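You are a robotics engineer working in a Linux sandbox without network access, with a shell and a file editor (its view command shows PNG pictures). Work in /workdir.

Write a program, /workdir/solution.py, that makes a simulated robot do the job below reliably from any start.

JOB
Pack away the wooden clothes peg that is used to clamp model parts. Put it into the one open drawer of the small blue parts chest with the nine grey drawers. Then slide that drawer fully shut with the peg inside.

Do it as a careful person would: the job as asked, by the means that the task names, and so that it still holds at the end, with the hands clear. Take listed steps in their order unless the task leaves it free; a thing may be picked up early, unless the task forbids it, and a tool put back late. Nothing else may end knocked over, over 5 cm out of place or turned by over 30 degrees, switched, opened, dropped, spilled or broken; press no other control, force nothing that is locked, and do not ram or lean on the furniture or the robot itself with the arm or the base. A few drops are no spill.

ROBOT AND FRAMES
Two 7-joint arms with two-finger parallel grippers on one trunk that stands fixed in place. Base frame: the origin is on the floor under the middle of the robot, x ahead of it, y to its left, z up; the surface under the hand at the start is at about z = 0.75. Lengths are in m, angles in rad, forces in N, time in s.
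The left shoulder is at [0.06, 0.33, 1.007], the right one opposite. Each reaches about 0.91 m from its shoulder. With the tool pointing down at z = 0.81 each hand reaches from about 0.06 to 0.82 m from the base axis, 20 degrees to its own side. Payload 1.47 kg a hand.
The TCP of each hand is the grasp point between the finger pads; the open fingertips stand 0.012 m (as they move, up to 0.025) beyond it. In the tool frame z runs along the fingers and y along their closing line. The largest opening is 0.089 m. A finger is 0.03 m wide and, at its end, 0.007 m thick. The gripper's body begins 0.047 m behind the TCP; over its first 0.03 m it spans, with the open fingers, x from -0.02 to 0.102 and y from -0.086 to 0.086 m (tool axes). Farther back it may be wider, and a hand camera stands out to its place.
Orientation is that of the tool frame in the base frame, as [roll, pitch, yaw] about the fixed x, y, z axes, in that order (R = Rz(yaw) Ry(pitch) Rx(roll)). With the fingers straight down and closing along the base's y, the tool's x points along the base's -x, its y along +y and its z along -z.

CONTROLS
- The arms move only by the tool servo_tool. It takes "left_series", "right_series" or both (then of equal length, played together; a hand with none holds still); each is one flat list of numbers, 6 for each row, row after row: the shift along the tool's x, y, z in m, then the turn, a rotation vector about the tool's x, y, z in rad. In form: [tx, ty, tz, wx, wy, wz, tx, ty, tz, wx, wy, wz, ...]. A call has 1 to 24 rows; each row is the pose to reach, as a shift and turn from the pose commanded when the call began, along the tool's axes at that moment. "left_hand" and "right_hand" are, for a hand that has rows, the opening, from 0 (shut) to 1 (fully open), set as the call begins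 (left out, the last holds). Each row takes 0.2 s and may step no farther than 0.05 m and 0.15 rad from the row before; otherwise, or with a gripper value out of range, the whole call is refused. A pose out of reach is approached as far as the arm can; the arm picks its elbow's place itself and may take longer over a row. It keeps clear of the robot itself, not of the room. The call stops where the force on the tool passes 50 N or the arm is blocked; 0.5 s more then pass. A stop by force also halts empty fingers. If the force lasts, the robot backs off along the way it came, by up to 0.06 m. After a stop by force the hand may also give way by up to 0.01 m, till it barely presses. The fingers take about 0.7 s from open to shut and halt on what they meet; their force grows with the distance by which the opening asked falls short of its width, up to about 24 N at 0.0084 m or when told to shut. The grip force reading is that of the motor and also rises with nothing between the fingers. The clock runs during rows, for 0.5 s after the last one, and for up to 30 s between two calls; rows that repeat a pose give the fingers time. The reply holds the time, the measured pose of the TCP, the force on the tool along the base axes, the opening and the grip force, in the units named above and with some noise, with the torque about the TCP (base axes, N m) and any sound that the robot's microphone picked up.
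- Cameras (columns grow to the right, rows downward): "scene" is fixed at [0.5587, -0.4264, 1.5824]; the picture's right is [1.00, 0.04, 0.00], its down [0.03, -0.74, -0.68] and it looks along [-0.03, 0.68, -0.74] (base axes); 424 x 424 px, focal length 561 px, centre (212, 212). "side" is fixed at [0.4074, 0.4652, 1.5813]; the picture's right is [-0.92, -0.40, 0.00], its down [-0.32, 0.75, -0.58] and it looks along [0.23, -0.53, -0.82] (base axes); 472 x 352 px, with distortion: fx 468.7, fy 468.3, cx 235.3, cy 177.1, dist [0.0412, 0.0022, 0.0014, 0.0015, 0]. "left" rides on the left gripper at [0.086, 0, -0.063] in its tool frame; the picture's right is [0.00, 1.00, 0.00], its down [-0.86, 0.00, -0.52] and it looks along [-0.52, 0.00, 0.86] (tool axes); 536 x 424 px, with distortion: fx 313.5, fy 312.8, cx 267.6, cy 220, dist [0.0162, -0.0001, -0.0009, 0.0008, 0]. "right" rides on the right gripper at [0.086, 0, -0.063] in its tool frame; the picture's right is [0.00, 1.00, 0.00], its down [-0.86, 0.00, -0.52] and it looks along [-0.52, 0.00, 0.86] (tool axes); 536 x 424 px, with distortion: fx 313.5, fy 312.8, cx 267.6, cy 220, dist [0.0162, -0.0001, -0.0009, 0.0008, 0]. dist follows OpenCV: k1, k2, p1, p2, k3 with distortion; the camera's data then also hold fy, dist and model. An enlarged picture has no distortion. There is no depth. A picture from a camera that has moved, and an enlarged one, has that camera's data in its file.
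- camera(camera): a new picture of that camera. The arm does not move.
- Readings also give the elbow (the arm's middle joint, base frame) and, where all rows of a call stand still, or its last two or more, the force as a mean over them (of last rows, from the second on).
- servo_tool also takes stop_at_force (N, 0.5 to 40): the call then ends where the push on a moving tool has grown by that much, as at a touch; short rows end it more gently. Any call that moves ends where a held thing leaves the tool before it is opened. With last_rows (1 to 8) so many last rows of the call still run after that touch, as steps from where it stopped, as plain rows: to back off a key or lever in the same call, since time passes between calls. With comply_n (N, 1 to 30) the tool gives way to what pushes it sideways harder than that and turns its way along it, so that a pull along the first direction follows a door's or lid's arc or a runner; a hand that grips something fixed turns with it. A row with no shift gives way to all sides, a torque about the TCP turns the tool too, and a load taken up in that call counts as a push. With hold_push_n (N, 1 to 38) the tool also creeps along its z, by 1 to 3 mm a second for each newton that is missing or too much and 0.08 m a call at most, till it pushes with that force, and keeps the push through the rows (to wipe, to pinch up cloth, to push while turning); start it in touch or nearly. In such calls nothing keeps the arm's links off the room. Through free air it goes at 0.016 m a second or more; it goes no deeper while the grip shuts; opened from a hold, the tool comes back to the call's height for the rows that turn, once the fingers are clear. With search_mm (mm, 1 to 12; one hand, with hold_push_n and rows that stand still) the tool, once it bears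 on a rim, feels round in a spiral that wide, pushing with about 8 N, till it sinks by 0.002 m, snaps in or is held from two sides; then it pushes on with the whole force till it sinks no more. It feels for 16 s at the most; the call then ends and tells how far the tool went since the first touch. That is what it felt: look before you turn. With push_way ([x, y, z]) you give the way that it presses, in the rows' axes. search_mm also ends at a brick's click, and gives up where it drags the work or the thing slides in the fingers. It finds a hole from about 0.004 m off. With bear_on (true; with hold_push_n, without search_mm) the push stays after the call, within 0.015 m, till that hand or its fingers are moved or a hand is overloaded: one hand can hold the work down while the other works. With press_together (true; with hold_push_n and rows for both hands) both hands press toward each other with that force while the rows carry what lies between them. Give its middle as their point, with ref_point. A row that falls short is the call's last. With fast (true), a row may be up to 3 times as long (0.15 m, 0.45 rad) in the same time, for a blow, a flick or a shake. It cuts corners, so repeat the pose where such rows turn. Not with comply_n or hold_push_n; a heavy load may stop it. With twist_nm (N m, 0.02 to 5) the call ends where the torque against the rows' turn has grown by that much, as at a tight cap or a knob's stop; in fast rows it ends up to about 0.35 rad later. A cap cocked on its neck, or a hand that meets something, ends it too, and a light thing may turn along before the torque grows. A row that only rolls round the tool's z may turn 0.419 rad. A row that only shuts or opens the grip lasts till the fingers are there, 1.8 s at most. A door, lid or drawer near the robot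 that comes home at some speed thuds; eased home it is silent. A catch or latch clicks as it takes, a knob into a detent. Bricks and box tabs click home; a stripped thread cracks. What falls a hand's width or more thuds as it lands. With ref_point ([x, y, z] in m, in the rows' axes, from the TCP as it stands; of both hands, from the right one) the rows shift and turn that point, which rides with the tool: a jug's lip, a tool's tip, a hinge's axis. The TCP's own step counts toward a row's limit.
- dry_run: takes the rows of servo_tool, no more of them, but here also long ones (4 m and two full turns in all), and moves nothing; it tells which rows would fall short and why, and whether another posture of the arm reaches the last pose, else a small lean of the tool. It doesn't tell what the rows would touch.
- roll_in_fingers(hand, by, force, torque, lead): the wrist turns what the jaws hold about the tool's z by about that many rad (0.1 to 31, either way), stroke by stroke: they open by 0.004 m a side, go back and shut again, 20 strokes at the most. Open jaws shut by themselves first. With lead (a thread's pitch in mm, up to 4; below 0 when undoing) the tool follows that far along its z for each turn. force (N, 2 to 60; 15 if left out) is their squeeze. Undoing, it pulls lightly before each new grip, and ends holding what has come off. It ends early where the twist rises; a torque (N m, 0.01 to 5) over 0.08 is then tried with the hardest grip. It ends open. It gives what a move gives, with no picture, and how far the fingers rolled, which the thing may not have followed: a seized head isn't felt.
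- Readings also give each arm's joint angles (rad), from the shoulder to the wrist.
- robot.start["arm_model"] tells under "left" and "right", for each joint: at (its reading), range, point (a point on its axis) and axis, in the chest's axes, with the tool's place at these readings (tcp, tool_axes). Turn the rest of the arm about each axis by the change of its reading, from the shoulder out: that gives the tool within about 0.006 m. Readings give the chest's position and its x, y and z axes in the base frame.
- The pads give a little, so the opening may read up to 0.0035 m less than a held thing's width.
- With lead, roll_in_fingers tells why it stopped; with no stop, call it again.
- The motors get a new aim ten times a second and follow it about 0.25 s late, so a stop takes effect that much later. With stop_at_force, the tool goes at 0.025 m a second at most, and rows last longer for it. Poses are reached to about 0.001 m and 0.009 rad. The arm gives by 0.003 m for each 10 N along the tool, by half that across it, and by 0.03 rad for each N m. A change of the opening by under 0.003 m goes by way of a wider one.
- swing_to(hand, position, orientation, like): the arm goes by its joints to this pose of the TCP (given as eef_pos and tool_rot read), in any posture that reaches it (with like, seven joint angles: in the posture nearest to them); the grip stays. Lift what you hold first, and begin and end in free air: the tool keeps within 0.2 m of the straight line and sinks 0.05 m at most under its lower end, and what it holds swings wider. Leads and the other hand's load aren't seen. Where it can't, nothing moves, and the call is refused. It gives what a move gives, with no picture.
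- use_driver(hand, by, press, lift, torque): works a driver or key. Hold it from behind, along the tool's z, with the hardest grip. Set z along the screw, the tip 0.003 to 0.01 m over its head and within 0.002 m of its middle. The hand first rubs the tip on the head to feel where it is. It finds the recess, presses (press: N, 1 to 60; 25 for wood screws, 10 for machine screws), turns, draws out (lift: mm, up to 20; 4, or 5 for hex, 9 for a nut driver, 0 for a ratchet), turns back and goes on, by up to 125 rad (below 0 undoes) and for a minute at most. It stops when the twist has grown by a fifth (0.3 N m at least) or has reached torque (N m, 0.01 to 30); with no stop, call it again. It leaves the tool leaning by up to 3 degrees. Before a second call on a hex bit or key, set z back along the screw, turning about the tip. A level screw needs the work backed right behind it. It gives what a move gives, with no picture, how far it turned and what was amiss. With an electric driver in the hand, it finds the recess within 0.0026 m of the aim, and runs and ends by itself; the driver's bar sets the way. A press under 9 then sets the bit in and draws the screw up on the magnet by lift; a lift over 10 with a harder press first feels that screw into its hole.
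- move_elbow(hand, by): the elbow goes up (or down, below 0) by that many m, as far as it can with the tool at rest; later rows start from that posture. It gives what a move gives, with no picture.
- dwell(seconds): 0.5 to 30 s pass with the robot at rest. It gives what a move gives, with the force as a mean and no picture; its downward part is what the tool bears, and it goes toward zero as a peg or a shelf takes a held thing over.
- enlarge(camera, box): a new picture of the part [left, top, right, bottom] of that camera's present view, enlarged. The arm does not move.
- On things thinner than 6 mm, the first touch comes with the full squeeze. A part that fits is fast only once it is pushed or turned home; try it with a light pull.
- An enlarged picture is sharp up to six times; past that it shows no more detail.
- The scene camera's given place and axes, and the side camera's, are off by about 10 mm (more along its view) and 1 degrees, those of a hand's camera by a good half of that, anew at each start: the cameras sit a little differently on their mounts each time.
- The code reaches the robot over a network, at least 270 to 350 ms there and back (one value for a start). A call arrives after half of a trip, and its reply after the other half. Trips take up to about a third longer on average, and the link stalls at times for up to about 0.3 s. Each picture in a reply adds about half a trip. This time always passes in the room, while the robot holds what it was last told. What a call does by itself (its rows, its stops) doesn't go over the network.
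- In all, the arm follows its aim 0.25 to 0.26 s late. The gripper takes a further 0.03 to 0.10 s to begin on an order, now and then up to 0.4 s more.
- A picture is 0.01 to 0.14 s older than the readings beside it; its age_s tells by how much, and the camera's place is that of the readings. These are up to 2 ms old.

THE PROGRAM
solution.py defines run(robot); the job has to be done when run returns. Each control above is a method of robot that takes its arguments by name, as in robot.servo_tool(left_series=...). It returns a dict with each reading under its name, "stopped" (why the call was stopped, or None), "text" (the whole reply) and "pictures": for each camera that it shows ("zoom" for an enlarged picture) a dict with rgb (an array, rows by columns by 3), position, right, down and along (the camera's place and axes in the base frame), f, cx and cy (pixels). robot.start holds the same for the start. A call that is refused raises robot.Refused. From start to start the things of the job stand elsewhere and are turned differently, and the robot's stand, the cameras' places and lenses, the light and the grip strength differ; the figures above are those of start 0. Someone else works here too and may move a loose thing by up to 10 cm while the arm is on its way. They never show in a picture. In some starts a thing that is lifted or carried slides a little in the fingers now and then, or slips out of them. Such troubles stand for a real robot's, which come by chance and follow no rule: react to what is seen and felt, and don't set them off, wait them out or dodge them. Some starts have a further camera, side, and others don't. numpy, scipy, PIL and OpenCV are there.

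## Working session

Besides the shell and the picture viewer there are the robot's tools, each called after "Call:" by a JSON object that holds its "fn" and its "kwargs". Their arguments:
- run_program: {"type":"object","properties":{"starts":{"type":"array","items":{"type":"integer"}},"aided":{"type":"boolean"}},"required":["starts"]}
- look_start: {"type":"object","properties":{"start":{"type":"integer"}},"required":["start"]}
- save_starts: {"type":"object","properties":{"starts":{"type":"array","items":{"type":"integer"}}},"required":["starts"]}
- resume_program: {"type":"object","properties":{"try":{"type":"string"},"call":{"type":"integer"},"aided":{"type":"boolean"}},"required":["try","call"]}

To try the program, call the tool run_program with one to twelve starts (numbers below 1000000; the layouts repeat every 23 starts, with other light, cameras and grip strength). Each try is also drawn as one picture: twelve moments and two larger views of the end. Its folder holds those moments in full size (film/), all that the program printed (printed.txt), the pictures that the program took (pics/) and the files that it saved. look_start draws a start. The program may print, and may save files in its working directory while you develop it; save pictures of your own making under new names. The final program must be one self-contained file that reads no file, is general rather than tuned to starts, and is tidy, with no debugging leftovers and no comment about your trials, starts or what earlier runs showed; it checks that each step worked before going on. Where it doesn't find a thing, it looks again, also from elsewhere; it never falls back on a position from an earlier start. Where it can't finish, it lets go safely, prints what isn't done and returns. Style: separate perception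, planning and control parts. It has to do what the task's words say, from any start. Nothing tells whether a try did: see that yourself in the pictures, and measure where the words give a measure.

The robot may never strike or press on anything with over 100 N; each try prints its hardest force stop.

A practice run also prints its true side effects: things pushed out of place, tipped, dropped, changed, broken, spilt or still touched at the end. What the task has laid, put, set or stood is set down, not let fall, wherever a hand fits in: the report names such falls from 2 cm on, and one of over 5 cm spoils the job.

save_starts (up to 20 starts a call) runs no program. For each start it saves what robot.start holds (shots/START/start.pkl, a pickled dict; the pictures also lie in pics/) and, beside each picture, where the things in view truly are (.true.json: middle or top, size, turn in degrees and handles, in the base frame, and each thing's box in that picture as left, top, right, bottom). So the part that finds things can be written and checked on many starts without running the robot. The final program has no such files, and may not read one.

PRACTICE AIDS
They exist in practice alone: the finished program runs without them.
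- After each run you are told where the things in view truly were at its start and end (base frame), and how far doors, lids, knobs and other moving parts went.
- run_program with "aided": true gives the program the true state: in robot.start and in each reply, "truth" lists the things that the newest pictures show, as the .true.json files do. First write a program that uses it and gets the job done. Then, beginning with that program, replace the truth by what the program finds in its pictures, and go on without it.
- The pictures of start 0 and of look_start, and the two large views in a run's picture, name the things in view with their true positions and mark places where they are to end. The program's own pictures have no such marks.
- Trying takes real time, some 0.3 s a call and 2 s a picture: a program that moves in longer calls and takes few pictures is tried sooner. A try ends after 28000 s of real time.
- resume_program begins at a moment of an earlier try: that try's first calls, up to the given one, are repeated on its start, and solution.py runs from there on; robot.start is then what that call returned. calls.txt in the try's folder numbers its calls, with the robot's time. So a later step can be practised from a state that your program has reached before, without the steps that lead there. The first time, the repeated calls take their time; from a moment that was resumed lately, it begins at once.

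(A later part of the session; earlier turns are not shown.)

Call:
{"fn": "run_program", "kwargs": {"starts": [46,47,48,49,50,51,52,53,54,55,56,57]}}

```text
start 46: the program ran to its end; ended at 201 s after 111 calls; force stops 0; side effects: none; picture: runs/027_start46/film.png
truly, at the start (base frame, m): clothes peg middle [0.646, 0.148, 0.755], turned -68.0 degrees; spares drawer middle [0.771, 0.063, 0.873], slid to 0.09 (shut 0.0, open 0.09); masking tape middle [0.786, -0.183, 1.222], turned -94.0 degrees; masking tape middle [0.786, -0.183, 1.247], turned -94.0 degrees; spray can middle [0.766, 0.259, 1.299], turned -102.0 degrees; masking tape middle [0.786, -0.183, 1.272], turned -95.0 degrees
truly, at the end (base frame, m): clothes peg middle [0.848, 0.063, 0.868], turned -180.0 degrees; spares drawer middle [0.861, 0.063, 0.873], slid to -0.0 (shut 0.0, open 0.09); kitchen roll middle [0.786, 0.118, 1.325], turned -80.0 degrees; spray can middle [0.766, 0.259, 1.299], turned -102.0 degrees; planks drawer middle [0.861, 0.145, 0.873], slid to 0.0 (shut 0.0, open 0.09); palette lid middle [0.35, -0.6, 0.756], turned -90.0 degrees; kitchen roll middle [0.787, -0.014, 1.325], turned -77.0 degrees; spare bottle cap middle [0.83, 0.067, 0.825], turned -108.0 degrees; mixing ball tin middle [0.832, 0.145, 0.819], turned -90.0 degrees; shields drawer middle [0.861, 0.227, 0.873], slid to 0.0 (shut 0.0, open 0.09); cork rock middle [0.83, 0.224, 0.819], turned -102.0 degrees; mixing balls drawer middle [0.861, 0.145, 0.821], slid to 0.0 (shut 0.0, open 0.09); spare caps drawer middle [0.861, 0.063, 0.821], slid to 0.0 (shut 0.0, open 0.09); bottle cap middle [0.813, -0.047, 0.814], turned -74.0 degrees; small parts chest middle [0.866, 0.145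, 0.83], turned -90.0 degrees; masking tape middle [0.786, -0.183, 1.222], turned -94.0 degrees
truly, parts that move: spares drawer slides from 0 (shut) to 90 (open) mm: 90 at the start, -0 to 90 on the way, -0 at the end; planks drawer slides from 0 (shut) to 90 (open) mm: 0 at the start, 0 to 0 on the way, 0 at the end; shields drawer slides from 0 (shut) to 90 (open) mm: 0 at the start, 0 to 0 on the way, 0 at the end; mixing balls drawer slides from 0 (shut) to 90 (open) mm: 0 at the start, 0 to 0 on the way, 0 at the end; spare caps drawer slides from 0 (shut) to 90 (open) mm: 0 at the start, 0 to 0 on the way, 0 at the end; cork rocks drawer slides from 0 (shut) to 90 (open) mm: 0 at the start, 0 to 0 on the way, 0 at the end; large bases drawer slides from 0 (shut) to 90 (open) mm: 0 at the start, 0 to 0 on the way, 0 at the end; square bases drawer slides from 0 (shut) to 90 (open) mm: 0 at the start, 0 to 0 on the way, 0 at the end
Trying again: the peg no longer shows where it was.
Trying again: the fingers didn't get the peg.
Trying again: a move of the left arm stopped: stopped in row 1 (left hand): the held thing left the tool; the commanded pose is now the measured one.
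Trying again: a move of the left arm stopped: stopped in row 11 (left hand): the held thing left the tool; the commanded pose is now the measured one.
Done: the peg lies in the drawer and the drawer is shut.

start 47: the program ran to its end; ended at 103 s after 58 calls; force stops 0; side effects: none; picture: runs/027_start47/film.png
truly, at the start (base frame, m): clothes peg middle [0.542, -0.118, 0.755], turned -28.0 degrees; spares drawer middle [0.771, 0.013, 0.873], slid to 0.09 (shut 0.0, open 0.09); spray can middle [0.766, 0.209, 1.299], turned -102.0 degrees; model altar middle [0.565, -0.21, 0.766], turned -118.0 degrees; masking tape middle [0.786, -0.233, 1.222], turned -94.0 degrees; model barrel middle [0.528, -0.312, 0.77], turned -90.0 degrees; masking tape middle [0.786, -0.233, 1.247], turned -94.0 degrees
truly, at the end (base frame, m): clothes peg middle [0.845, 0.012, 0.868], turned 0.0 degrees; spares drawer middle [0.861, 0.013, 0.873], slid to -0.0 (shut 0.0, open 0.09); spray can middle [0.766, 0.209, 1.299], turned -102.0 degrees; kitchen roll middle [0.786, 0.068, 1.325], turned -80.0 degrees; planks drawer middle [0.861, 0.095, 0.873], slid to 0.0 (shut 0.0, open 0.09); kitchen roll middle [0.787, -0.064, 1.325], turned -77.0 degrees; spare bottle cap middle [0.83, 0.017, 0.825], turned -108.0 degrees; mixing ball tin middle [0.832, 0.095, 0.819], turned -90.0 degrees; shields drawer middle [0.861, 0.177, 0.873], slid to 0.0 (shut 0.0, open 0.09); palette lid middle [0.35, -0.65, 0.756], turned -90.0 degrees; cork rock middle [0.83, 0.174, 0.819], turned -102.0 degrees; mixing balls drawer middle [0.861, 0.095, 0.821], slid to 0.0 (shut 0.0, open 0.09); spare caps drawer middle [0.861, 0.013, 0.821], slid to 0.0 (shut 0.0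, open 0.09); bottle cap middle [0.813, -0.097, 0.814], turned -74.0 degrees; small parts chest middle [0.866, 0.095, 0.83], turned -90.0 degrees; masking tape middle [0.786, -0.233, 1.222], turned -94.0 degrees
truly, parts that move: spares drawer slides from 0 (shut) to 90 (open) mm: 90 at the start, -0 to 90 on the way, -0 at the end; planks drawer slides from 0 (shut) to 90 (open) mm: 0 at the start, 0 to 0 on the way, 0 at the end; shields drawer slides from 0 (shut) to 90 (open) mm: 0 at the start, 0 to 0 on the way, 0 at the end; mixing balls drawer slides from 0 (shut) to 90 (open) mm: 0 at the start, 0 to 0 on the way, 0 at the end; cork rocks drawer slides from 0 (shut) to 90 (open) mm: 0 at the start, 0 to 0 on the way, 0 at the end; spare caps drawer slides from 0 (shut) to 90 (open) mm: 0 at the start, 0 to 0 on the way, 0 at the end; square bases drawer slides from 0 (shut) to 90 (open) mm: 0 at the start, 0 to 0 on the way, 0 at the end; large bases drawer slides from 0 (shut) to 90 (open) mm: 0 at the start, 0 to 0 on the way, 0 at the end
Done: the peg lies in the drawer and the drawer is shut.

start 48: the program ran to its end; ended at 112 s after 59 calls; force stops 0; side effects: none; picture: runs/027_start48/film.png
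truly, at the start (base frame, m): clothes peg middle [0.307, 0.1, 0.755], turned -50.0 degrees; spares drawer middle [0.821, -0.037, 0.873], slid to 0.09 (shut 0.0, open 0.09)
truly, at the end (base frame, m): clothes peg middle [0.895, -0.037, 0.868], turned 0.0 degrees; spares drawer middle [0.911, -0.037, 0.873], slid to -0.0 (shut 0.0, open 0.09); kitchen roll middle [0.837, -0.114, 1.325], turned -77.0 degrees; kitchen roll middle [0.836, 0.018, 1.325], turned -80.0 degrees; bottle cap middle [0.863, -0.147, 0.814], turned -74.0 degrees; planks drawer middle [0.911, 0.045, 0.873], slid to 0.0 (shut 0.0, open 0.09); model tower middle [0.705, -0.245, 0.788], turned -90.0 degrees; bottle cap middle [0.923, -0.146, 0.854], turned -82.0 degrees; bottle cap middle [0.863, -0.194, 0.814], turned -71.0 degrees; spray can middle [0.816, 0.159, 1.299], turned -102.0 degrees; spare caps drawer middle [0.911, -0.037, 0.821], slid to 0.0 (shut 0.0, open 0.09); mixing ball tin middle [0.882, 0.045, 0.819], turned -90.0 degrees; bottle cap middle [0.923, -0.195, 0.854], turned -68.0 degrees; sun yellow paint bottle middle [0.863, -0.147, 0.79], turned -74.0 degrees; bottle cap middle [0.863, -0.238, 0.814], turned -94.0 degrees; model altar middle [0.615, -0.26, 0.766], turned -118.0 degrees
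truly, parts that move: spares drawer slides from 0 (shut) to 90 (open) mm: 90 at the start, -0 to 90 on the way, -0 at the end; planks drawer slides from 0 (shut) to 90 (open) mm: 0 at the start, 0 to 0 on the way, 0 at the end; shields drawer slides from 0 (shut) to 90 (open) mm: 0 at the start, 0 to 0 on the way, 0 at the end; mixing balls drawer slides from 0 (shut) to 90 (open) mm: 0 at the start, 0 to 0 on the way, 0 at the end; spare caps drawer slides from 0 (shut) to 90 (open) mm: 0 at the start, 0 to 0 on the way, 0 at the end; cork rocks drawer slides from 0 (shut) to 90 (open) mm: 0 at the start, 0 to 0 on the way, 0 at the end; large bases drawer slides from 0 (shut) to 90 (open) mm: 0 at the start, 0 to 0 on the way, 0 at the end; small bases drawer slides from 0 (shut) to 90 (open) mm: 0 at the start, 0 to 0 on the way, 0 at the end
Done: the peg lies in the drawer and the drawer is shut.

start 49: the program ran to its end; ended at 104 s after 57 calls; force stops 0; side effects: none; picture: runs/027_start49/film.png
truly, at the start (base frame, m): clothes peg middle [0.272, 0.14, 0.755], turned 38.0 degrees; spares drawer middle [0.771, 0.063, 0.873], slid to 0.09 (shut 0.0, open 0.09); masking tape middle [0.786, -0.183, 1.222], turned -94.0 degrees; model altar middle [0.565, -0.16, 0.766], turned -118.0 degrees; masking tape middle [0.786, -0.183, 1.247], turned -94.0 degrees; model barrel middle [0.528, -0.262, 0.77], turned -90.0 degrees; masking tape middle [0.786, -0.183, 1.272], turned -95.0 degrees
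truly, at the end (base frame, m): clothes peg middle [0.845, 0.062, 0.868], turned 0.0 degrees; spares drawer middle [0.861, 0.063, 0.873], slid to -0.0 (shut 0.0, open 0.09); kitchen roll middle [0.786, 0.118, 1.325], turned -80.0 degrees; spray can middle [0.766, 0.259, 1.299], turned -102.0 degrees; planks drawer middle [0.861, 0.145, 0.873], slid to 0.0 (shut 0.0, open 0.09); palette lid middle [0.35, -0.6, 0.756], turned -90.0 degrees; kitchen roll middle [0.787, -0.014, 1.325], turned -77.0 degrees; spare bottle cap middle [0.83, 0.067, 0.825], turned -108.0 degrees; mixing ball tin middle [0.832, 0.145, 0.819], turned -90.0 degrees; shields drawer middle [0.861, 0.227, 0.873], slid to 0.0 (shut 0.0, open 0.09); spare caps drawer middle [0.861, 0.063, 0.821], slid to 0.0 (shut 0.0, open 0.09); cork rock middle [0.83, 0.224, 0.819], turned -102.0 degrees; mixing balls drawer middle [0.861, 0.145, 0.821], slid to 0.0 (shut 0.0, open 0.09); bottle cap middle [0.813, -0.047, 0.814], turned -74.0 degrees; small parts chest middle [0.866, 0.145, 0.83], turned -90.0 degrees; masking tape middle [0.786, -0.183, 1.222], turned -94.0 degrees
truly, parts that move: spares drawer slides from 0 (shut) to 90 (open) mm: 90 at the start, -0 to 90 on the way, -0 at the end; planks drawer slides from 0 (shut) to 90 (open) mm: 0 at the start, 0 to 0 on the way, 0 at the end; shields drawer slides from 0 (shut) to 90 (open) mm: 0 at the start, 0 to 0 on the way, 0 at the end; mixing balls drawer slides from 0 (shut) to 90 (open) mm: 0 at the start, 0 to 0 on the way, 0 at the end; spare caps drawer slides from 0 (shut) to 90 (open) mm: 0 at the start, 0 to 0 on the way, 0 at the end; cork rocks drawer slides from 0 (shut) to 90 (open) mm: 0 at the start, 0 to 0 on the way, 0 at the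 end; square bases drawer slides from 0 (shut) to 90 (open) mm: 0 at the start, 0 to 0 on the way, 0 at the end; large bases drawer slides from 0 (shut) to 90 (open) mm: 0 at the start, 0 to 0 on the way, 0 at the end
Done: the peg lies in the drawer and the drawer is shut.

start 50: the program ran to its end; ended at 120 s after 71 calls; force stops 0; side effects: none; picture: runs/027_start50/film.png
truly, at the start (base frame, m): clothes peg middle [0.665, -0.003, 0.755], turned 66.0 degrees; spares drawer middle [0.771, 0.013, 0.873], slid to 0.09 (shut 0.0, open 0.09); spray can middle [0.766, 0.209, 1.299], turned -102.0 degrees; model altar middle [0.565, -0.21, 0.766], turned -118.0 degrees; model barrel middle [0.528, -0.312, 0.77], turned -90.0 degrees; kitchen roll middle [0.786, 0.068, 1.325], turned -80.0 degrees; masking tape middle [0.786, -0.233, 1.222], turned -94.0 degrees
truly, at the end (base frame, m): clothes peg middle [0.847, 0.013, 0.868], turned -1.0 degrees; spares drawer middle [0.861, 0.013, 0.873], slid to -0.0 (shut 0.0, open 0.09); kitchen roll middle [0.786, 0.068, 1.325], turned -80.0 degrees; spray can middle [0.766, 0.209, 1.299], turned -102.0 degrees; planks drawer middle [0.861, 0.095, 0.873], slid to 0.0 (shut 0.0, open 0.09); kitchen roll middle [0.787, -0.064, 1.325], turned -77.0 degrees; mixing ball tin middle [0.832, 0.095, 0.819], turned -90.0 degrees; shields drawer middle [0.861, 0.177, 0.873], slid to 0.0 (shut 0.0, open 0.09); palette lid middle [0.35, -0.65, 0.756], turned -90.0 degrees; cork rock middle [0.83, 0.174, 0.819], turned -102.0 degrees; spare caps drawer middle [0.861, 0.013, 0.821], slid to 0.0 (shut 0.0, open 0.09); mixing balls drawer middle [0.861, 0.095, 0.821], slid to 0.0 (shut 0.0, open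 0.09); bottle cap middle [0.813, -0.097, 0.814], turned -74.0 degrees; small parts chest middle [0.866, 0.095, 0.83], turned -90.0 degrees; masking tape middle [0.786, -0.233, 1.222], turned -94.0 degrees; bottle cap middle [0.873, -0.096, 0.854], turned -82.0 degrees
truly, parts that move: spares drawer slides from 0 (shut) to 90 (open) mm: 90 at the start, -0 to 90 on the way, -0 at the end; planks drawer slides from 0 (shut) to 90 (open) mm: 0 at the start, 0 to 0 on the way, 0 at the end; shields drawer slides from 0 (shut) to 90 (open) mm: 0 at the start, 0 to 0 on the way, 0 at the end; mixing balls drawer slides from 0 (shut) to 90 (open) mm: 0 at the start, 0 to 0 on the way, 0 at the end; cork rocks drawer slides from 0 (shut) to 90 (open) mm: 0 at the start, 0 to 0 on the way, -0 at the end; spare caps drawer slides from 0 (shut) to 90 (open) mm: 0 at the start, 0 to 0 on the way, 0 at the end; square bases drawer slides from 0 (shut) to 90 (open) mm: 0 at the start, 0 to 0 on the way, -0 at the end; large bases drawer slides from 0 (shut) to 90 (open) mm: 0 at the start, 0 to 0 on the way, 0 at the end
Trying again: the peg no longer shows where it was.
Done: the peg lies in the drawer and the drawer is shut.

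start 51: the program ran to its end; ended at 107 s after 57 calls; force stops 0; side effects: none; picture: runs/027_start51/film.png
truly, at the start (base frame, m): clothes peg middle [0.282, 0.085, 0.755], turned -135.0 degrees; spares drawer middle [0.771, 0.063, 0.873], slid to 0.09 (shut 0.0, open 0.09); masking tape middle [0.786, -0.183, 1.222], turned -94.0 degrees; masking tape middle [0.786, -0.183, 1.247], turned -94.0 degrees; masking tape middle [0.786, -0.183, 1.272], turned -95.0 degrees; spray can middle [0.766, 0.259, 1.299], turned -102.0 degrees; kitchen roll middle [0.787, -0.014, 1.325], turned -77.0 degrees
truly, at the end (base frame, m): clothes peg middle [0.85, 0.064, 0.868], turned 180.0 degrees; spares drawer middle [0.861, 0.063, 0.873], slid to -0.0 (shut 0.0, open 0.09); spray can middle [0.766, 0.259, 1.299], turned -102.0 degrees; kitchen roll middle [0.786, 0.118, 1.325], turned -80.0 degrees; planks drawer middle [0.861, 0.145, 0.873], slid to 0.0 (shut 0.0, open 0.09); palette lid middle [0.35, -0.6, 0.756], turned -90.0 degrees; kitchen roll middle [0.787, -0.014, 1.325], turned -77.0 degrees; mixing ball tin middle [0.832, 0.145, 0.819], turned -90.0 degrees; shields drawer middle [0.861, 0.227, 0.873], slid to 0.0 (shut 0.0, open 0.09); cork rock middle [0.83, 0.224, 0.819], turned -102.0 degrees; mixing balls drawer middle [0.861, 0.145, 0.821], slid to 0.0 (shut 0.0, open 0.09); spare caps drawer middle [0.861, 0.063, 0.821], slid to 0.0 (shut 0.0, open 0.09); small parts chest middle [0.866, 0.145, 0.83], turned -90.0 degrees; bottle cap middle [0.813, -0.047, 0.814], turned -74.0 degrees; masking tape middle [0.786, -0.183, 1.222], turned -94.0 degrees; bottle cap middle [0.873, -0.046, 0.854], turned -82.0 degrees
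truly, parts that move: spares drawer slides from 0 (shut) to 90 (open) mm: 90 at the start, -0 to 90 on the way, -0 at the end; planks drawer slides from 0 (shut) to 90 (open) mm: 0 at the start, 0 to 0 on the way, 0 at the end; shields drawer slides from 0 (shut) to 90 (open) mm: 0 at the start, 0 to 0 on the way, 0 at the end; mixing balls drawer slides from 0 (shut) to 90 (open) mm: 0 at the start, 0 to 0 on the way, 0 at the end; spare caps drawer slides from 0 (shut) to 90 (open) mm: 0 at the start, 0 to 0 on the way, 0 at the end; cork rocks drawer slides from 0 (shut) to 90 (open) mm: 0 at the start, 0 to 0 on the way, 0 at the end; large bases drawer slides from 0 (shut) to 90 (open) mm: 0 at the start, 0 to 0 on the way, 0 at the end; square bases drawer slides from 0 (shut) to 90 (open) mm: 0 at the start, 0 to 0 on the way, 0 at the end
Done: the peg lies in the drawer and the drawer is shut.

start 52: the program ran to its end; ended at 107 s after 55 calls; force stops 0; side effects: none; picture: runs/027_start52/film.png
truly, at the start (base frame, m): clothes peg middle [0.283, -0.092, 0.755], turned 119.0 degrees; spares drawer middle [0.771, 0.013, 0.873], slid to 0.09 (shut 0.0, open 0.09); spray can middle [0.766, 0.209, 1.299], turned -102.0 degrees; masking tape middle [0.786, -0.233, 1.222], turned -94.0 degrees; masking tape middle [0.786, -0.233, 1.247], turned -94.0 degrees; masking tape middle [0.786, -0.233, 1.272], turned -95.0 degrees
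truly, at the end (base frame, m): clothes peg middle [0.849, 0.013, 0.868], turned 180.0 degrees; spares drawer middle [0.861, 0.013, 0.873], slid to -0.0 (shut 0.0, open 0.09); kitchen roll middle [0.786, 0.068, 1.325], turned -80.0 degrees; spray can middle [0.766, 0.209, 1.299], turned -102.0 degrees; planks drawer middle [0.861, 0.095, 0.873], slid to 0.0 (shut 0.0, open 0.09); kitchen roll middle [0.787, -0.064, 1.325], turned -77.0 degrees; spare bottle cap middle [0.83, 0.017, 0.825], turned -108.0 degrees; mixing ball tin middle [0.832, 0.095, 0.819], turned -90.0 degrees; shields drawer middle [0.861, 0.177, 0.873], slid to 0.0 (shut 0.0, open 0.09); palette lid middle [0.35, -0.65, 0.756], turned -90.0 degrees; cork rock middle [0.83, 0.174, 0.819], turned -102.0 degrees; mixing balls drawer middle [0.861, 0.095, 0.821], slid to 0.0 (shut 0.0, open 0.09); spare caps drawer middle [0.861, 0.013, 0.821], slid to 0.0 (shut 0.0, open 0.09); bottle cap middle [0.813, -0.097, 0.814], turned -74.0 degrees; small parts chest middle [0.866, 0.095, 0.83], turned -90.0 degrees; masking tape middle [0.786, -0.233, 1.222], turned -94.0 degrees
truly, parts that move: spares drawer slides from 0 (shut) to 90 (open) mm: 90 at the start, -0 to 90 on the way, -0 at the end; planks drawer slides from 0 (shut) to 90 (open) mm: 0 at the start, 0 to 0 on the way, 0 at the end; shields drawer slides from 0 (shut) to 90 (open) mm: 0 at the start, 0 to 0 on the way, 0 at the end; mixing balls drawer slides from 0 (shut) to 90 (open) mm: 0 at the start, 0 to 0 on the way, 0 at the end; cork rocks drawer slides from 0 (shut) to 90 (open) mm: 0 at the start, 0 to 0 on the way, 0 at the end; spare caps drawer slides from 0 (shut) to 90 (open) mm: 0 at the start, 0 to 0 on the way, 0 at the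 end; square bases drawer slides from 0 (shut) to 90 (open) mm: 0 at the start, 0 to 0 on the way, 0 at the end; large bases drawer slides from 0 (shut) to 90 (open) mm: 0 at the start, 0 to 0 on the way, 0 at the end
Done: the peg lies in the drawer and the drawer is shut.

start 53: the program ran to its end; ended at 127 s after 69 calls; force stops 0; side effects: none; picture: runs/027_start53/film.png
truly, at the start (base frame, m): clothes peg middle [0.501, 0.062, 0.755], turned -106.0 degrees; spares drawer middle [0.821, 0.013, 0.873], slid to 0.09 (shut 0.0, open 0.09)
truly, at the end (base frame, m): clothes peg middle [0.897, 0.012, 0.868], turned -180.0 degrees; spares drawer middle [0.911, 0.013, 0.873], slid to -0.0 (shut 0.0, open 0.09); kitchen roll middle [0.836, 0.068, 1.325], turned -80.0 degrees; spray can middle [0.816, 0.209, 1.299], turned -102.0 degrees; planks drawer middle [0.911, 0.095, 0.873], slid to 0.0 (shut 0.0, open 0.09); kitchen roll middle [0.837, -0.064, 1.325], turned -77.0 degrees; spare bottle cap middle [0.88, 0.017, 0.825], turned -108.0 degrees; mixing ball tin middle [0.882, 0.095, 0.819], turned -90.0 degrees; shields drawer middle [0.911, 0.177, 0.873], slid to 0.0 (shut 0.0, open 0.09); cork rock middle [0.88, 0.174, 0.819], turned -102.0 degrees; spare caps drawer middle [0.911, 0.013, 0.821], slid to 0.0 (shut 0.0, open 0.09); mixing balls drawer middle [0.911, 0.095, 0.821], slid to 0.0 (shut 0.0, open 0.09); bottle cap middle [0.863, -0.096, 0.814], turned -74.0 degrees; palette lid middle [0.4, -0.65, 0.756], turned -90.0 degrees; small parts chest middle [0.916, 0.095, 0.83], turned -90.0 degrees; masking tape middle [0.836, -0.233, 1.222], turned -94.0 degrees
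truly, parts that move: spares drawer slides from 0 (shut) to 90 (open) mm: 90 at the start, -0 to 90 on the way, -0 at the end; planks drawer slides from 0 (shut) to 90 (open) mm: 0 at the start, 0 to 0 on the way, 0 at the end; shields drawer slides from 0 (shut) to 90 (open) mm: 0 at the start, 0 to 0 on the way, 0 at the end; mixing balls drawer slides from 0 (shut) to 90 (open) mm: 0 at the start, 0 to 0 on the way, 0 at the end; cork rocks drawer slides from 0 (shut) to 90 (open) mm: 0 at the start, 0 to 0 on the way, 0 at the end; spare caps drawer slides from 0 (shut) to 90 (open) mm: 0 at the start, 0 to 0 on the way, 0 at the end; square bases drawer slides from 0 (shut) to 90 (open) mm: 0 at the start, 0 to 0 on the way, 0 at the end; large bases drawer slides from 0 (shut) to 90 (open) mm: 0 at the start, 0 to 0 on the way, 0 at the end
Trying again: the peg no longer shows where it was.
Done: the peg lies in the drawer and the drawer is shut.

start 54: the program ran to its end; ended at 195 s after 108 calls; force stops 0; side effects: none; picture: runs/027_start54/film.png
truly, at the start (base frame, m): clothes peg middle [0.479, 0.08, 0.755], turned -93.0 degrees; spares drawer middle [0.771, 0.013, 0.873], slid to 0.09 (shut 0.0, open 0.09); masking tape middle [0.786, -0.233, 1.222], turned -94.0 degrees; spray can middle [0.766, 0.209, 1.299], turned -102.0 degrees; masking tape middle [0.786, -0.233, 1.247], turned -94.0 degrees; model altar middle [0.565, -0.21, 0.766], turned -118.0 degrees; masking tape middle [0.786, -0.233, 1.272], turned -95.0 degrees
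truly, at the end (base frame, m): clothes peg middle [0.847, 0.012, 0.868], turned 180.0 degrees; spares drawer middle [0.861, 0.013, 0.873], slid to -0.0 (shut 0.0, open 0.09); kitchen roll middle [0.786, 0.068, 1.325], turned -80.0 degrees; spray can middle [0.766, 0.209, 1.299], turned -102.0 degrees; planks drawer middle [0.861, 0.095, 0.873], slid to 0.0 (shut 0.0, open 0.09); kitchen roll middle [0.787, -0.064, 1.325], turned -77.0 degrees; spare bottle cap middle [0.83, 0.017, 0.825], turned -108.0 degrees; mixing ball tin middle [0.832, 0.095, 0.819], turned -90.0 degrees; shields drawer middle [0.861, 0.177, 0.873], slid to 0.0 (shut 0.0, open 0.09); palette lid middle [0.35, -0.65, 0.756], turned -90.0 degrees; spare caps drawer middle [0.861, 0.013, 0.821], slid to 0.0 (shut 0.0, open 0.09); mixing balls drawer middle [0.861, 0.095, 0.821], slid to 0.0 (shut 0.0, open 0.09); cork rock middle [0.83, 0.174, 0.819], turned -102.0 degrees; bottle cap middle [0.813, -0.097, 0.814], turned -74.0 degrees; masking tape middle [0.786, -0.233, 1.222], turned -94.0 degrees; small parts chest middle [0.866, 0.095, 0.83], turned -90.0 degrees
truly, parts that move: spares drawer slides from 0 (shut) to 90 (open) mm: 90 at the start, -0 to 90 on the way, -0 at the end; planks drawer slides from 0 (shut) to 90 (open) mm: 0 at the start, 0 to 0 on the way, 0 at the end; shields drawer slides from 0 (shut) to 90 (open) mm: 0 at the start, 0 to 0 on the way, 0 at the end; mixing balls drawer slides from 0 (shut) to 90 (open) mm: 0 at the start, 0 to 0 on the way, 0 at the end; cork rocks drawer slides from 0 (shut) to 90 (open) mm: 0 at the start, 0 to 0 on the way, 0 at the end; spare caps drawer slides from 0 (shut) to 90 (open) mm: 0 at the start, 0 to 0 on the way, 0 at the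 end; square bases drawer slides from 0 (shut) to 90 (open) mm: 0 at the start, 0 to 0 on the way, 0 at the end; large bases drawer slides from 0 (shut) to 90 (open) mm: 0 at the start, 0 to 0 on the way, 0 at the end
Trying again: the peg no longer shows where it was.
Trying again: the fingers didn't get the peg.
Trying again: a move of the left arm stopped: stopped in row 1 (left hand): the held thing left the tool; the commanded pose is now the measured one.
Trying again: a move of the left arm stopped: stopped in row 14 (left hand): the held thing left the tool; the commanded pose is now the measured one.
Done: the peg lies in the drawer and the drawer is shut.

start 55: the program ran to its end; ended at 151 s after 86 calls; force stops 0; side effects: none; picture: runs/027_start55/film.png
truly, at the start (base frame, m): clothes peg middle [0.677, -0.116, 0.755], turned 58.0 degrees; spares drawer middle [0.821, 0.013, 0.873], slid to 0.09 (shut 0.0, open 0.09)
truly, at the end (base frame, m): clothes peg middle [0.895, 0.015, 0.868], turned 180.0 degrees; spares drawer middle [0.911, 0.013, 0.873], slid to -0.0 (shut 0.0, open 0.09); kitchen roll middle [0.837, -0.064, 1.325], turned -77.0 degrees; masking tape middle [0.836, -0.233, 1.222], turned -94.0 degrees; kitchen roll middle [0.836, 0.068, 1.325], turned -80.0 degrees; masking tape middle [0.836, -0.233, 1.247], turned -94.0 degrees; masking tape middle [0.836, -0.233, 1.272], turned -95.0 degrees; spare bottle cap middle [0.88, 0.017, 0.825], turned -108.0 degrees; bottle cap middle [0.863, -0.097, 0.814], turned -74.0 degrees; model tower middle [0.705, -0.195, 0.788], turned -90.0 degrees; planks drawer middle [0.911, 0.095, 0.873], slid to 0.0 (shut 0.0, open 0.09); spray can middle [0.816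, 0.209, 1.299], turned -102.0 degrees; bottle cap middle [0.923, -0.096, 0.854], turned -82.0 degrees; bottle cap middle [0.863, -0.144, 0.814], turned -71.0 degrees; spare caps drawer middle [0.911, 0.013, 0.821], slid to 0.0 (shut 0.0, open 0.09); mixing ball tin middle [0.882, 0.095, 0.819], turned -90.0 degrees
truly, parts that move: spares drawer slides from 0 (shut) to 90 (open) mm: 90 at the start, -0 to 90 on the way, -0 at the end; planks drawer slides from 0 (shut) to 90 (open) mm: 0 at the start, 0 to 0 on the way, 0 at the end; shields drawer slides from 0 (shut) to 90 (open) mm: 0 at the start, 0 to 0 on the way, 0 at the end; mixing balls drawer slides from 0 (shut) to 90 (open) mm: 0 at the start, 0 to 0 on the way, 0 at the end; cork rocks drawer slides from 0 (shut) to 90 (open) mm: 0 at the start, 0 to 0 on the way, 0 at the end; spare caps drawer slides from 0 (shut) to 90 (open) mm: 0 at the start, 0 to 0 on the way, 0 at the end; square bases drawer slides from 0 (shut) to 90 (open) mm: 0 at the start, 0 to 0 on the way, 0 at the end; large bases drawer slides from 0 (shut) to 90 (open) mm: 0 at the start, 0 to 0 on the way, 0 at the end
Done: the peg lies in the drawer and the drawer is shut.

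start 56: the program ran to its end; ended at 110 s after 62 calls; force stops 0; side effects: none; picture: runs/027_start56/film.png
truly, at the start (base frame, m): clothes peg middle [0.243, 0.079, 0.755], turned -119.0 degrees; spares drawer middle [0.771, -0.037, 0.873], slid to 0.09 (shut 0.0, open 0.09); model altar middle [0.565, -0.26, 0.766], turned -118.0 degrees; spray can middle [0.766, 0.159, 1.299], turned -102.0 degrees; model barrel middle [0.528, -0.362, 0.77], turned -90.0 degrees
truly, at the end (base frame, m): clothes peg middle [0.849, -0.038, 0.868], turned 180.0 degrees; spares drawer middle [0.861, -0.037, 0.873], slid to -0.0 (shut 0.0, open 0.09); kitchen roll middle [0.786, 0.018, 1.325], turned -80.0 degrees; spray can middle [0.766, 0.159, 1.299], turned -102.0 degrees; planks drawer middle [0.861, 0.045, 0.873], slid to 0.0 (shut 0.0, open 0.09); kitchen roll middle [0.787, -0.114, 1.325], turned -77.0 degrees; spare bottle cap middle [0.83, -0.033, 0.825], turned -108.0 degrees; mixing ball tin middle [0.832, 0.045, 0.819], turned -90.0 degrees; shields drawer middle [0.861, 0.127, 0.873], slid to 0.0 (shut 0.0, open 0.09); cork rock middle [0.83, 0.124, 0.819], turned -102.0 degrees; mixing balls drawer middle [0.861, 0.045, 0.821], slid to 0.0 (shut 0.0, open 0.09); spare caps drawer middle [0.861, -0.037, 0.821], slid to 0.0 (shut 0.0, open 0.09); bottle cap middle [0.813, -0.147, 0.814], turned -74.0 degrees; small parts chest middle [0.866, 0.045, 0.83], turned -90.0 degrees; masking tape middle [0.786, -0.283, 1.222], turned -94.0 degrees; palette lid middle [0.35, -0.7, 0.756], turned -90.0 degrees
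truly, parts that move: spares drawer slides from 0 (shut) to 90 (open) mm: 90 at the start, -0 to 90 on the way, -0 at the end; planks drawer slides from 0 (shut) to 90 (open) mm: 0 at the start, 0 to 0 on the way, 0 at the end; shields drawer slides from 0 (shut) to 90 (open) mm: 0 at the start, 0 to 0 on the way, 0 at the end; mixing balls drawer slides from 0 (shut) to 90 (open) mm: 0 at the start, 0 to 0 on the way, 0 at the end; cork rocks drawer slides from 0 (shut) to 90 (open) mm: 0 at the start, 0 to 0 on the way, 0 at the end; spare caps drawer slides from 0 (shut) to 90 (open) mm: 0 at the start, 0 to 0 on the way, 0 at the end; large bases drawer slides from 0 (shut) to 90 (open) mm: 0 at the start, 0 to 0 on the way, 0 at the end; small bases drawer slides from 0 (shut) to 90 (open) mm: 0 at the start, 0 to 0 on the way, 0 at the end
Done: the peg lies in the drawer and the drawer is shut.

start 57: the program ran to its end; ended at 104 s after 55 calls; force stops 0; side effects: none; picture: runs/027_start57/film.png
truly, at the start (base frame, m): clothes peg middle [0.363, 0.031, 0.755], turned -86.0 degrees; spares drawer middle [0.771, 0.013, 0.873], slid to 0.09 (shut 0.0, open 0.09); spray can middle [0.766, 0.209, 1.299], turned -102.0 degrees; masking tape middle [0.786, -0.233, 1.222], turned -94.0 degrees; masking tape middle [0.786, -0.233, 1.247], turned -94.0 degrees; masking tape middle [0.786, -0.233, 1.272], turned -95.0 degrees
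truly, at the end (base frame, m): clothes peg middle [0.845, 0.011, 0.868], turned 0.0 degrees; spares drawer middle [0.861, 0.013, 0.873], slid to -0.0 (shut 0.0, open 0.09); kitchen roll middle [0.787, -0.064, 1.325], turned -77.0 degrees; masking tape middle [0.786, -0.233, 1.222], turned -94.0 degrees; kitchen roll middle [0.786, 0.068, 1.325], turned -80.0 degrees; masking tape middle [0.786, -0.233, 1.247], turned -94.0 degrees; masking tape middle [0.786, -0.233, 1.272], turned -95.0 degrees; bottle cap middle [0.813, -0.097, 0.814], turned -74.0 degrees; model tower middle [0.655, -0.195, 0.788], turned -90.0 degrees; planks drawer middle [0.861, 0.095, 0.873], slid to 0.0 (shut 0.0, open 0.09); bottle cap middle [0.873, -0.096, 0.854], turned -82.0 degrees; bottle cap middle [0.813, -0.144, 0.814], turned -71.0 degrees; spray can middle [0.766, 0.209, 1.299], turned -102.0 degrees; spare caps drawer middle [0.861, 0.013, 0.821], slid to 0.0 (shut 0.0, open 0.09); mixing ball tin middle [0.832, 0.095, 0.819], turned -90.0 degrees; bottle cap middle [0.873, -0.145, 0.854], turned -68.0 degrees
truly, parts that move: spares drawer slides from 0 (shut) to 90 (open) mm: 90 at the start, -0 to 90 on the way, -0 at the end; planks drawer slides from 0 (shut) to 90 (open) mm: 0 at the start, 0 to 0 on the way, 0 at the end; shields drawer slides from 0 (shut) to 90 (open) mm: 0 at the start, 0 to 0 on the way, 0 at the end; spare caps drawer slides from 0 (shut) to 90 (open) mm: 0 at the start, 0 to 0 on the way, 0 at the end; mixing balls drawer slides from 0 (shut) to 90 (open) mm: 0 at the start, 0 to 0 on the way, 0 at the end; cork rocks drawer slides from 0 (shut) to 90 (open) mm: 0 at the start, 0 to 0 on the way, 0 at the end; large bases drawer slides from 0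 (shut) to 90 (open) mm: 0 at the start, 0 to 0 on the way, 0 at the end; small bases drawer slides from 0 (shut) to 90 (open) mm: 0 at the start, 0 to 0 on the way, 0 at the end
Done: the peg lies in the drawer and the drawer is shut.
```

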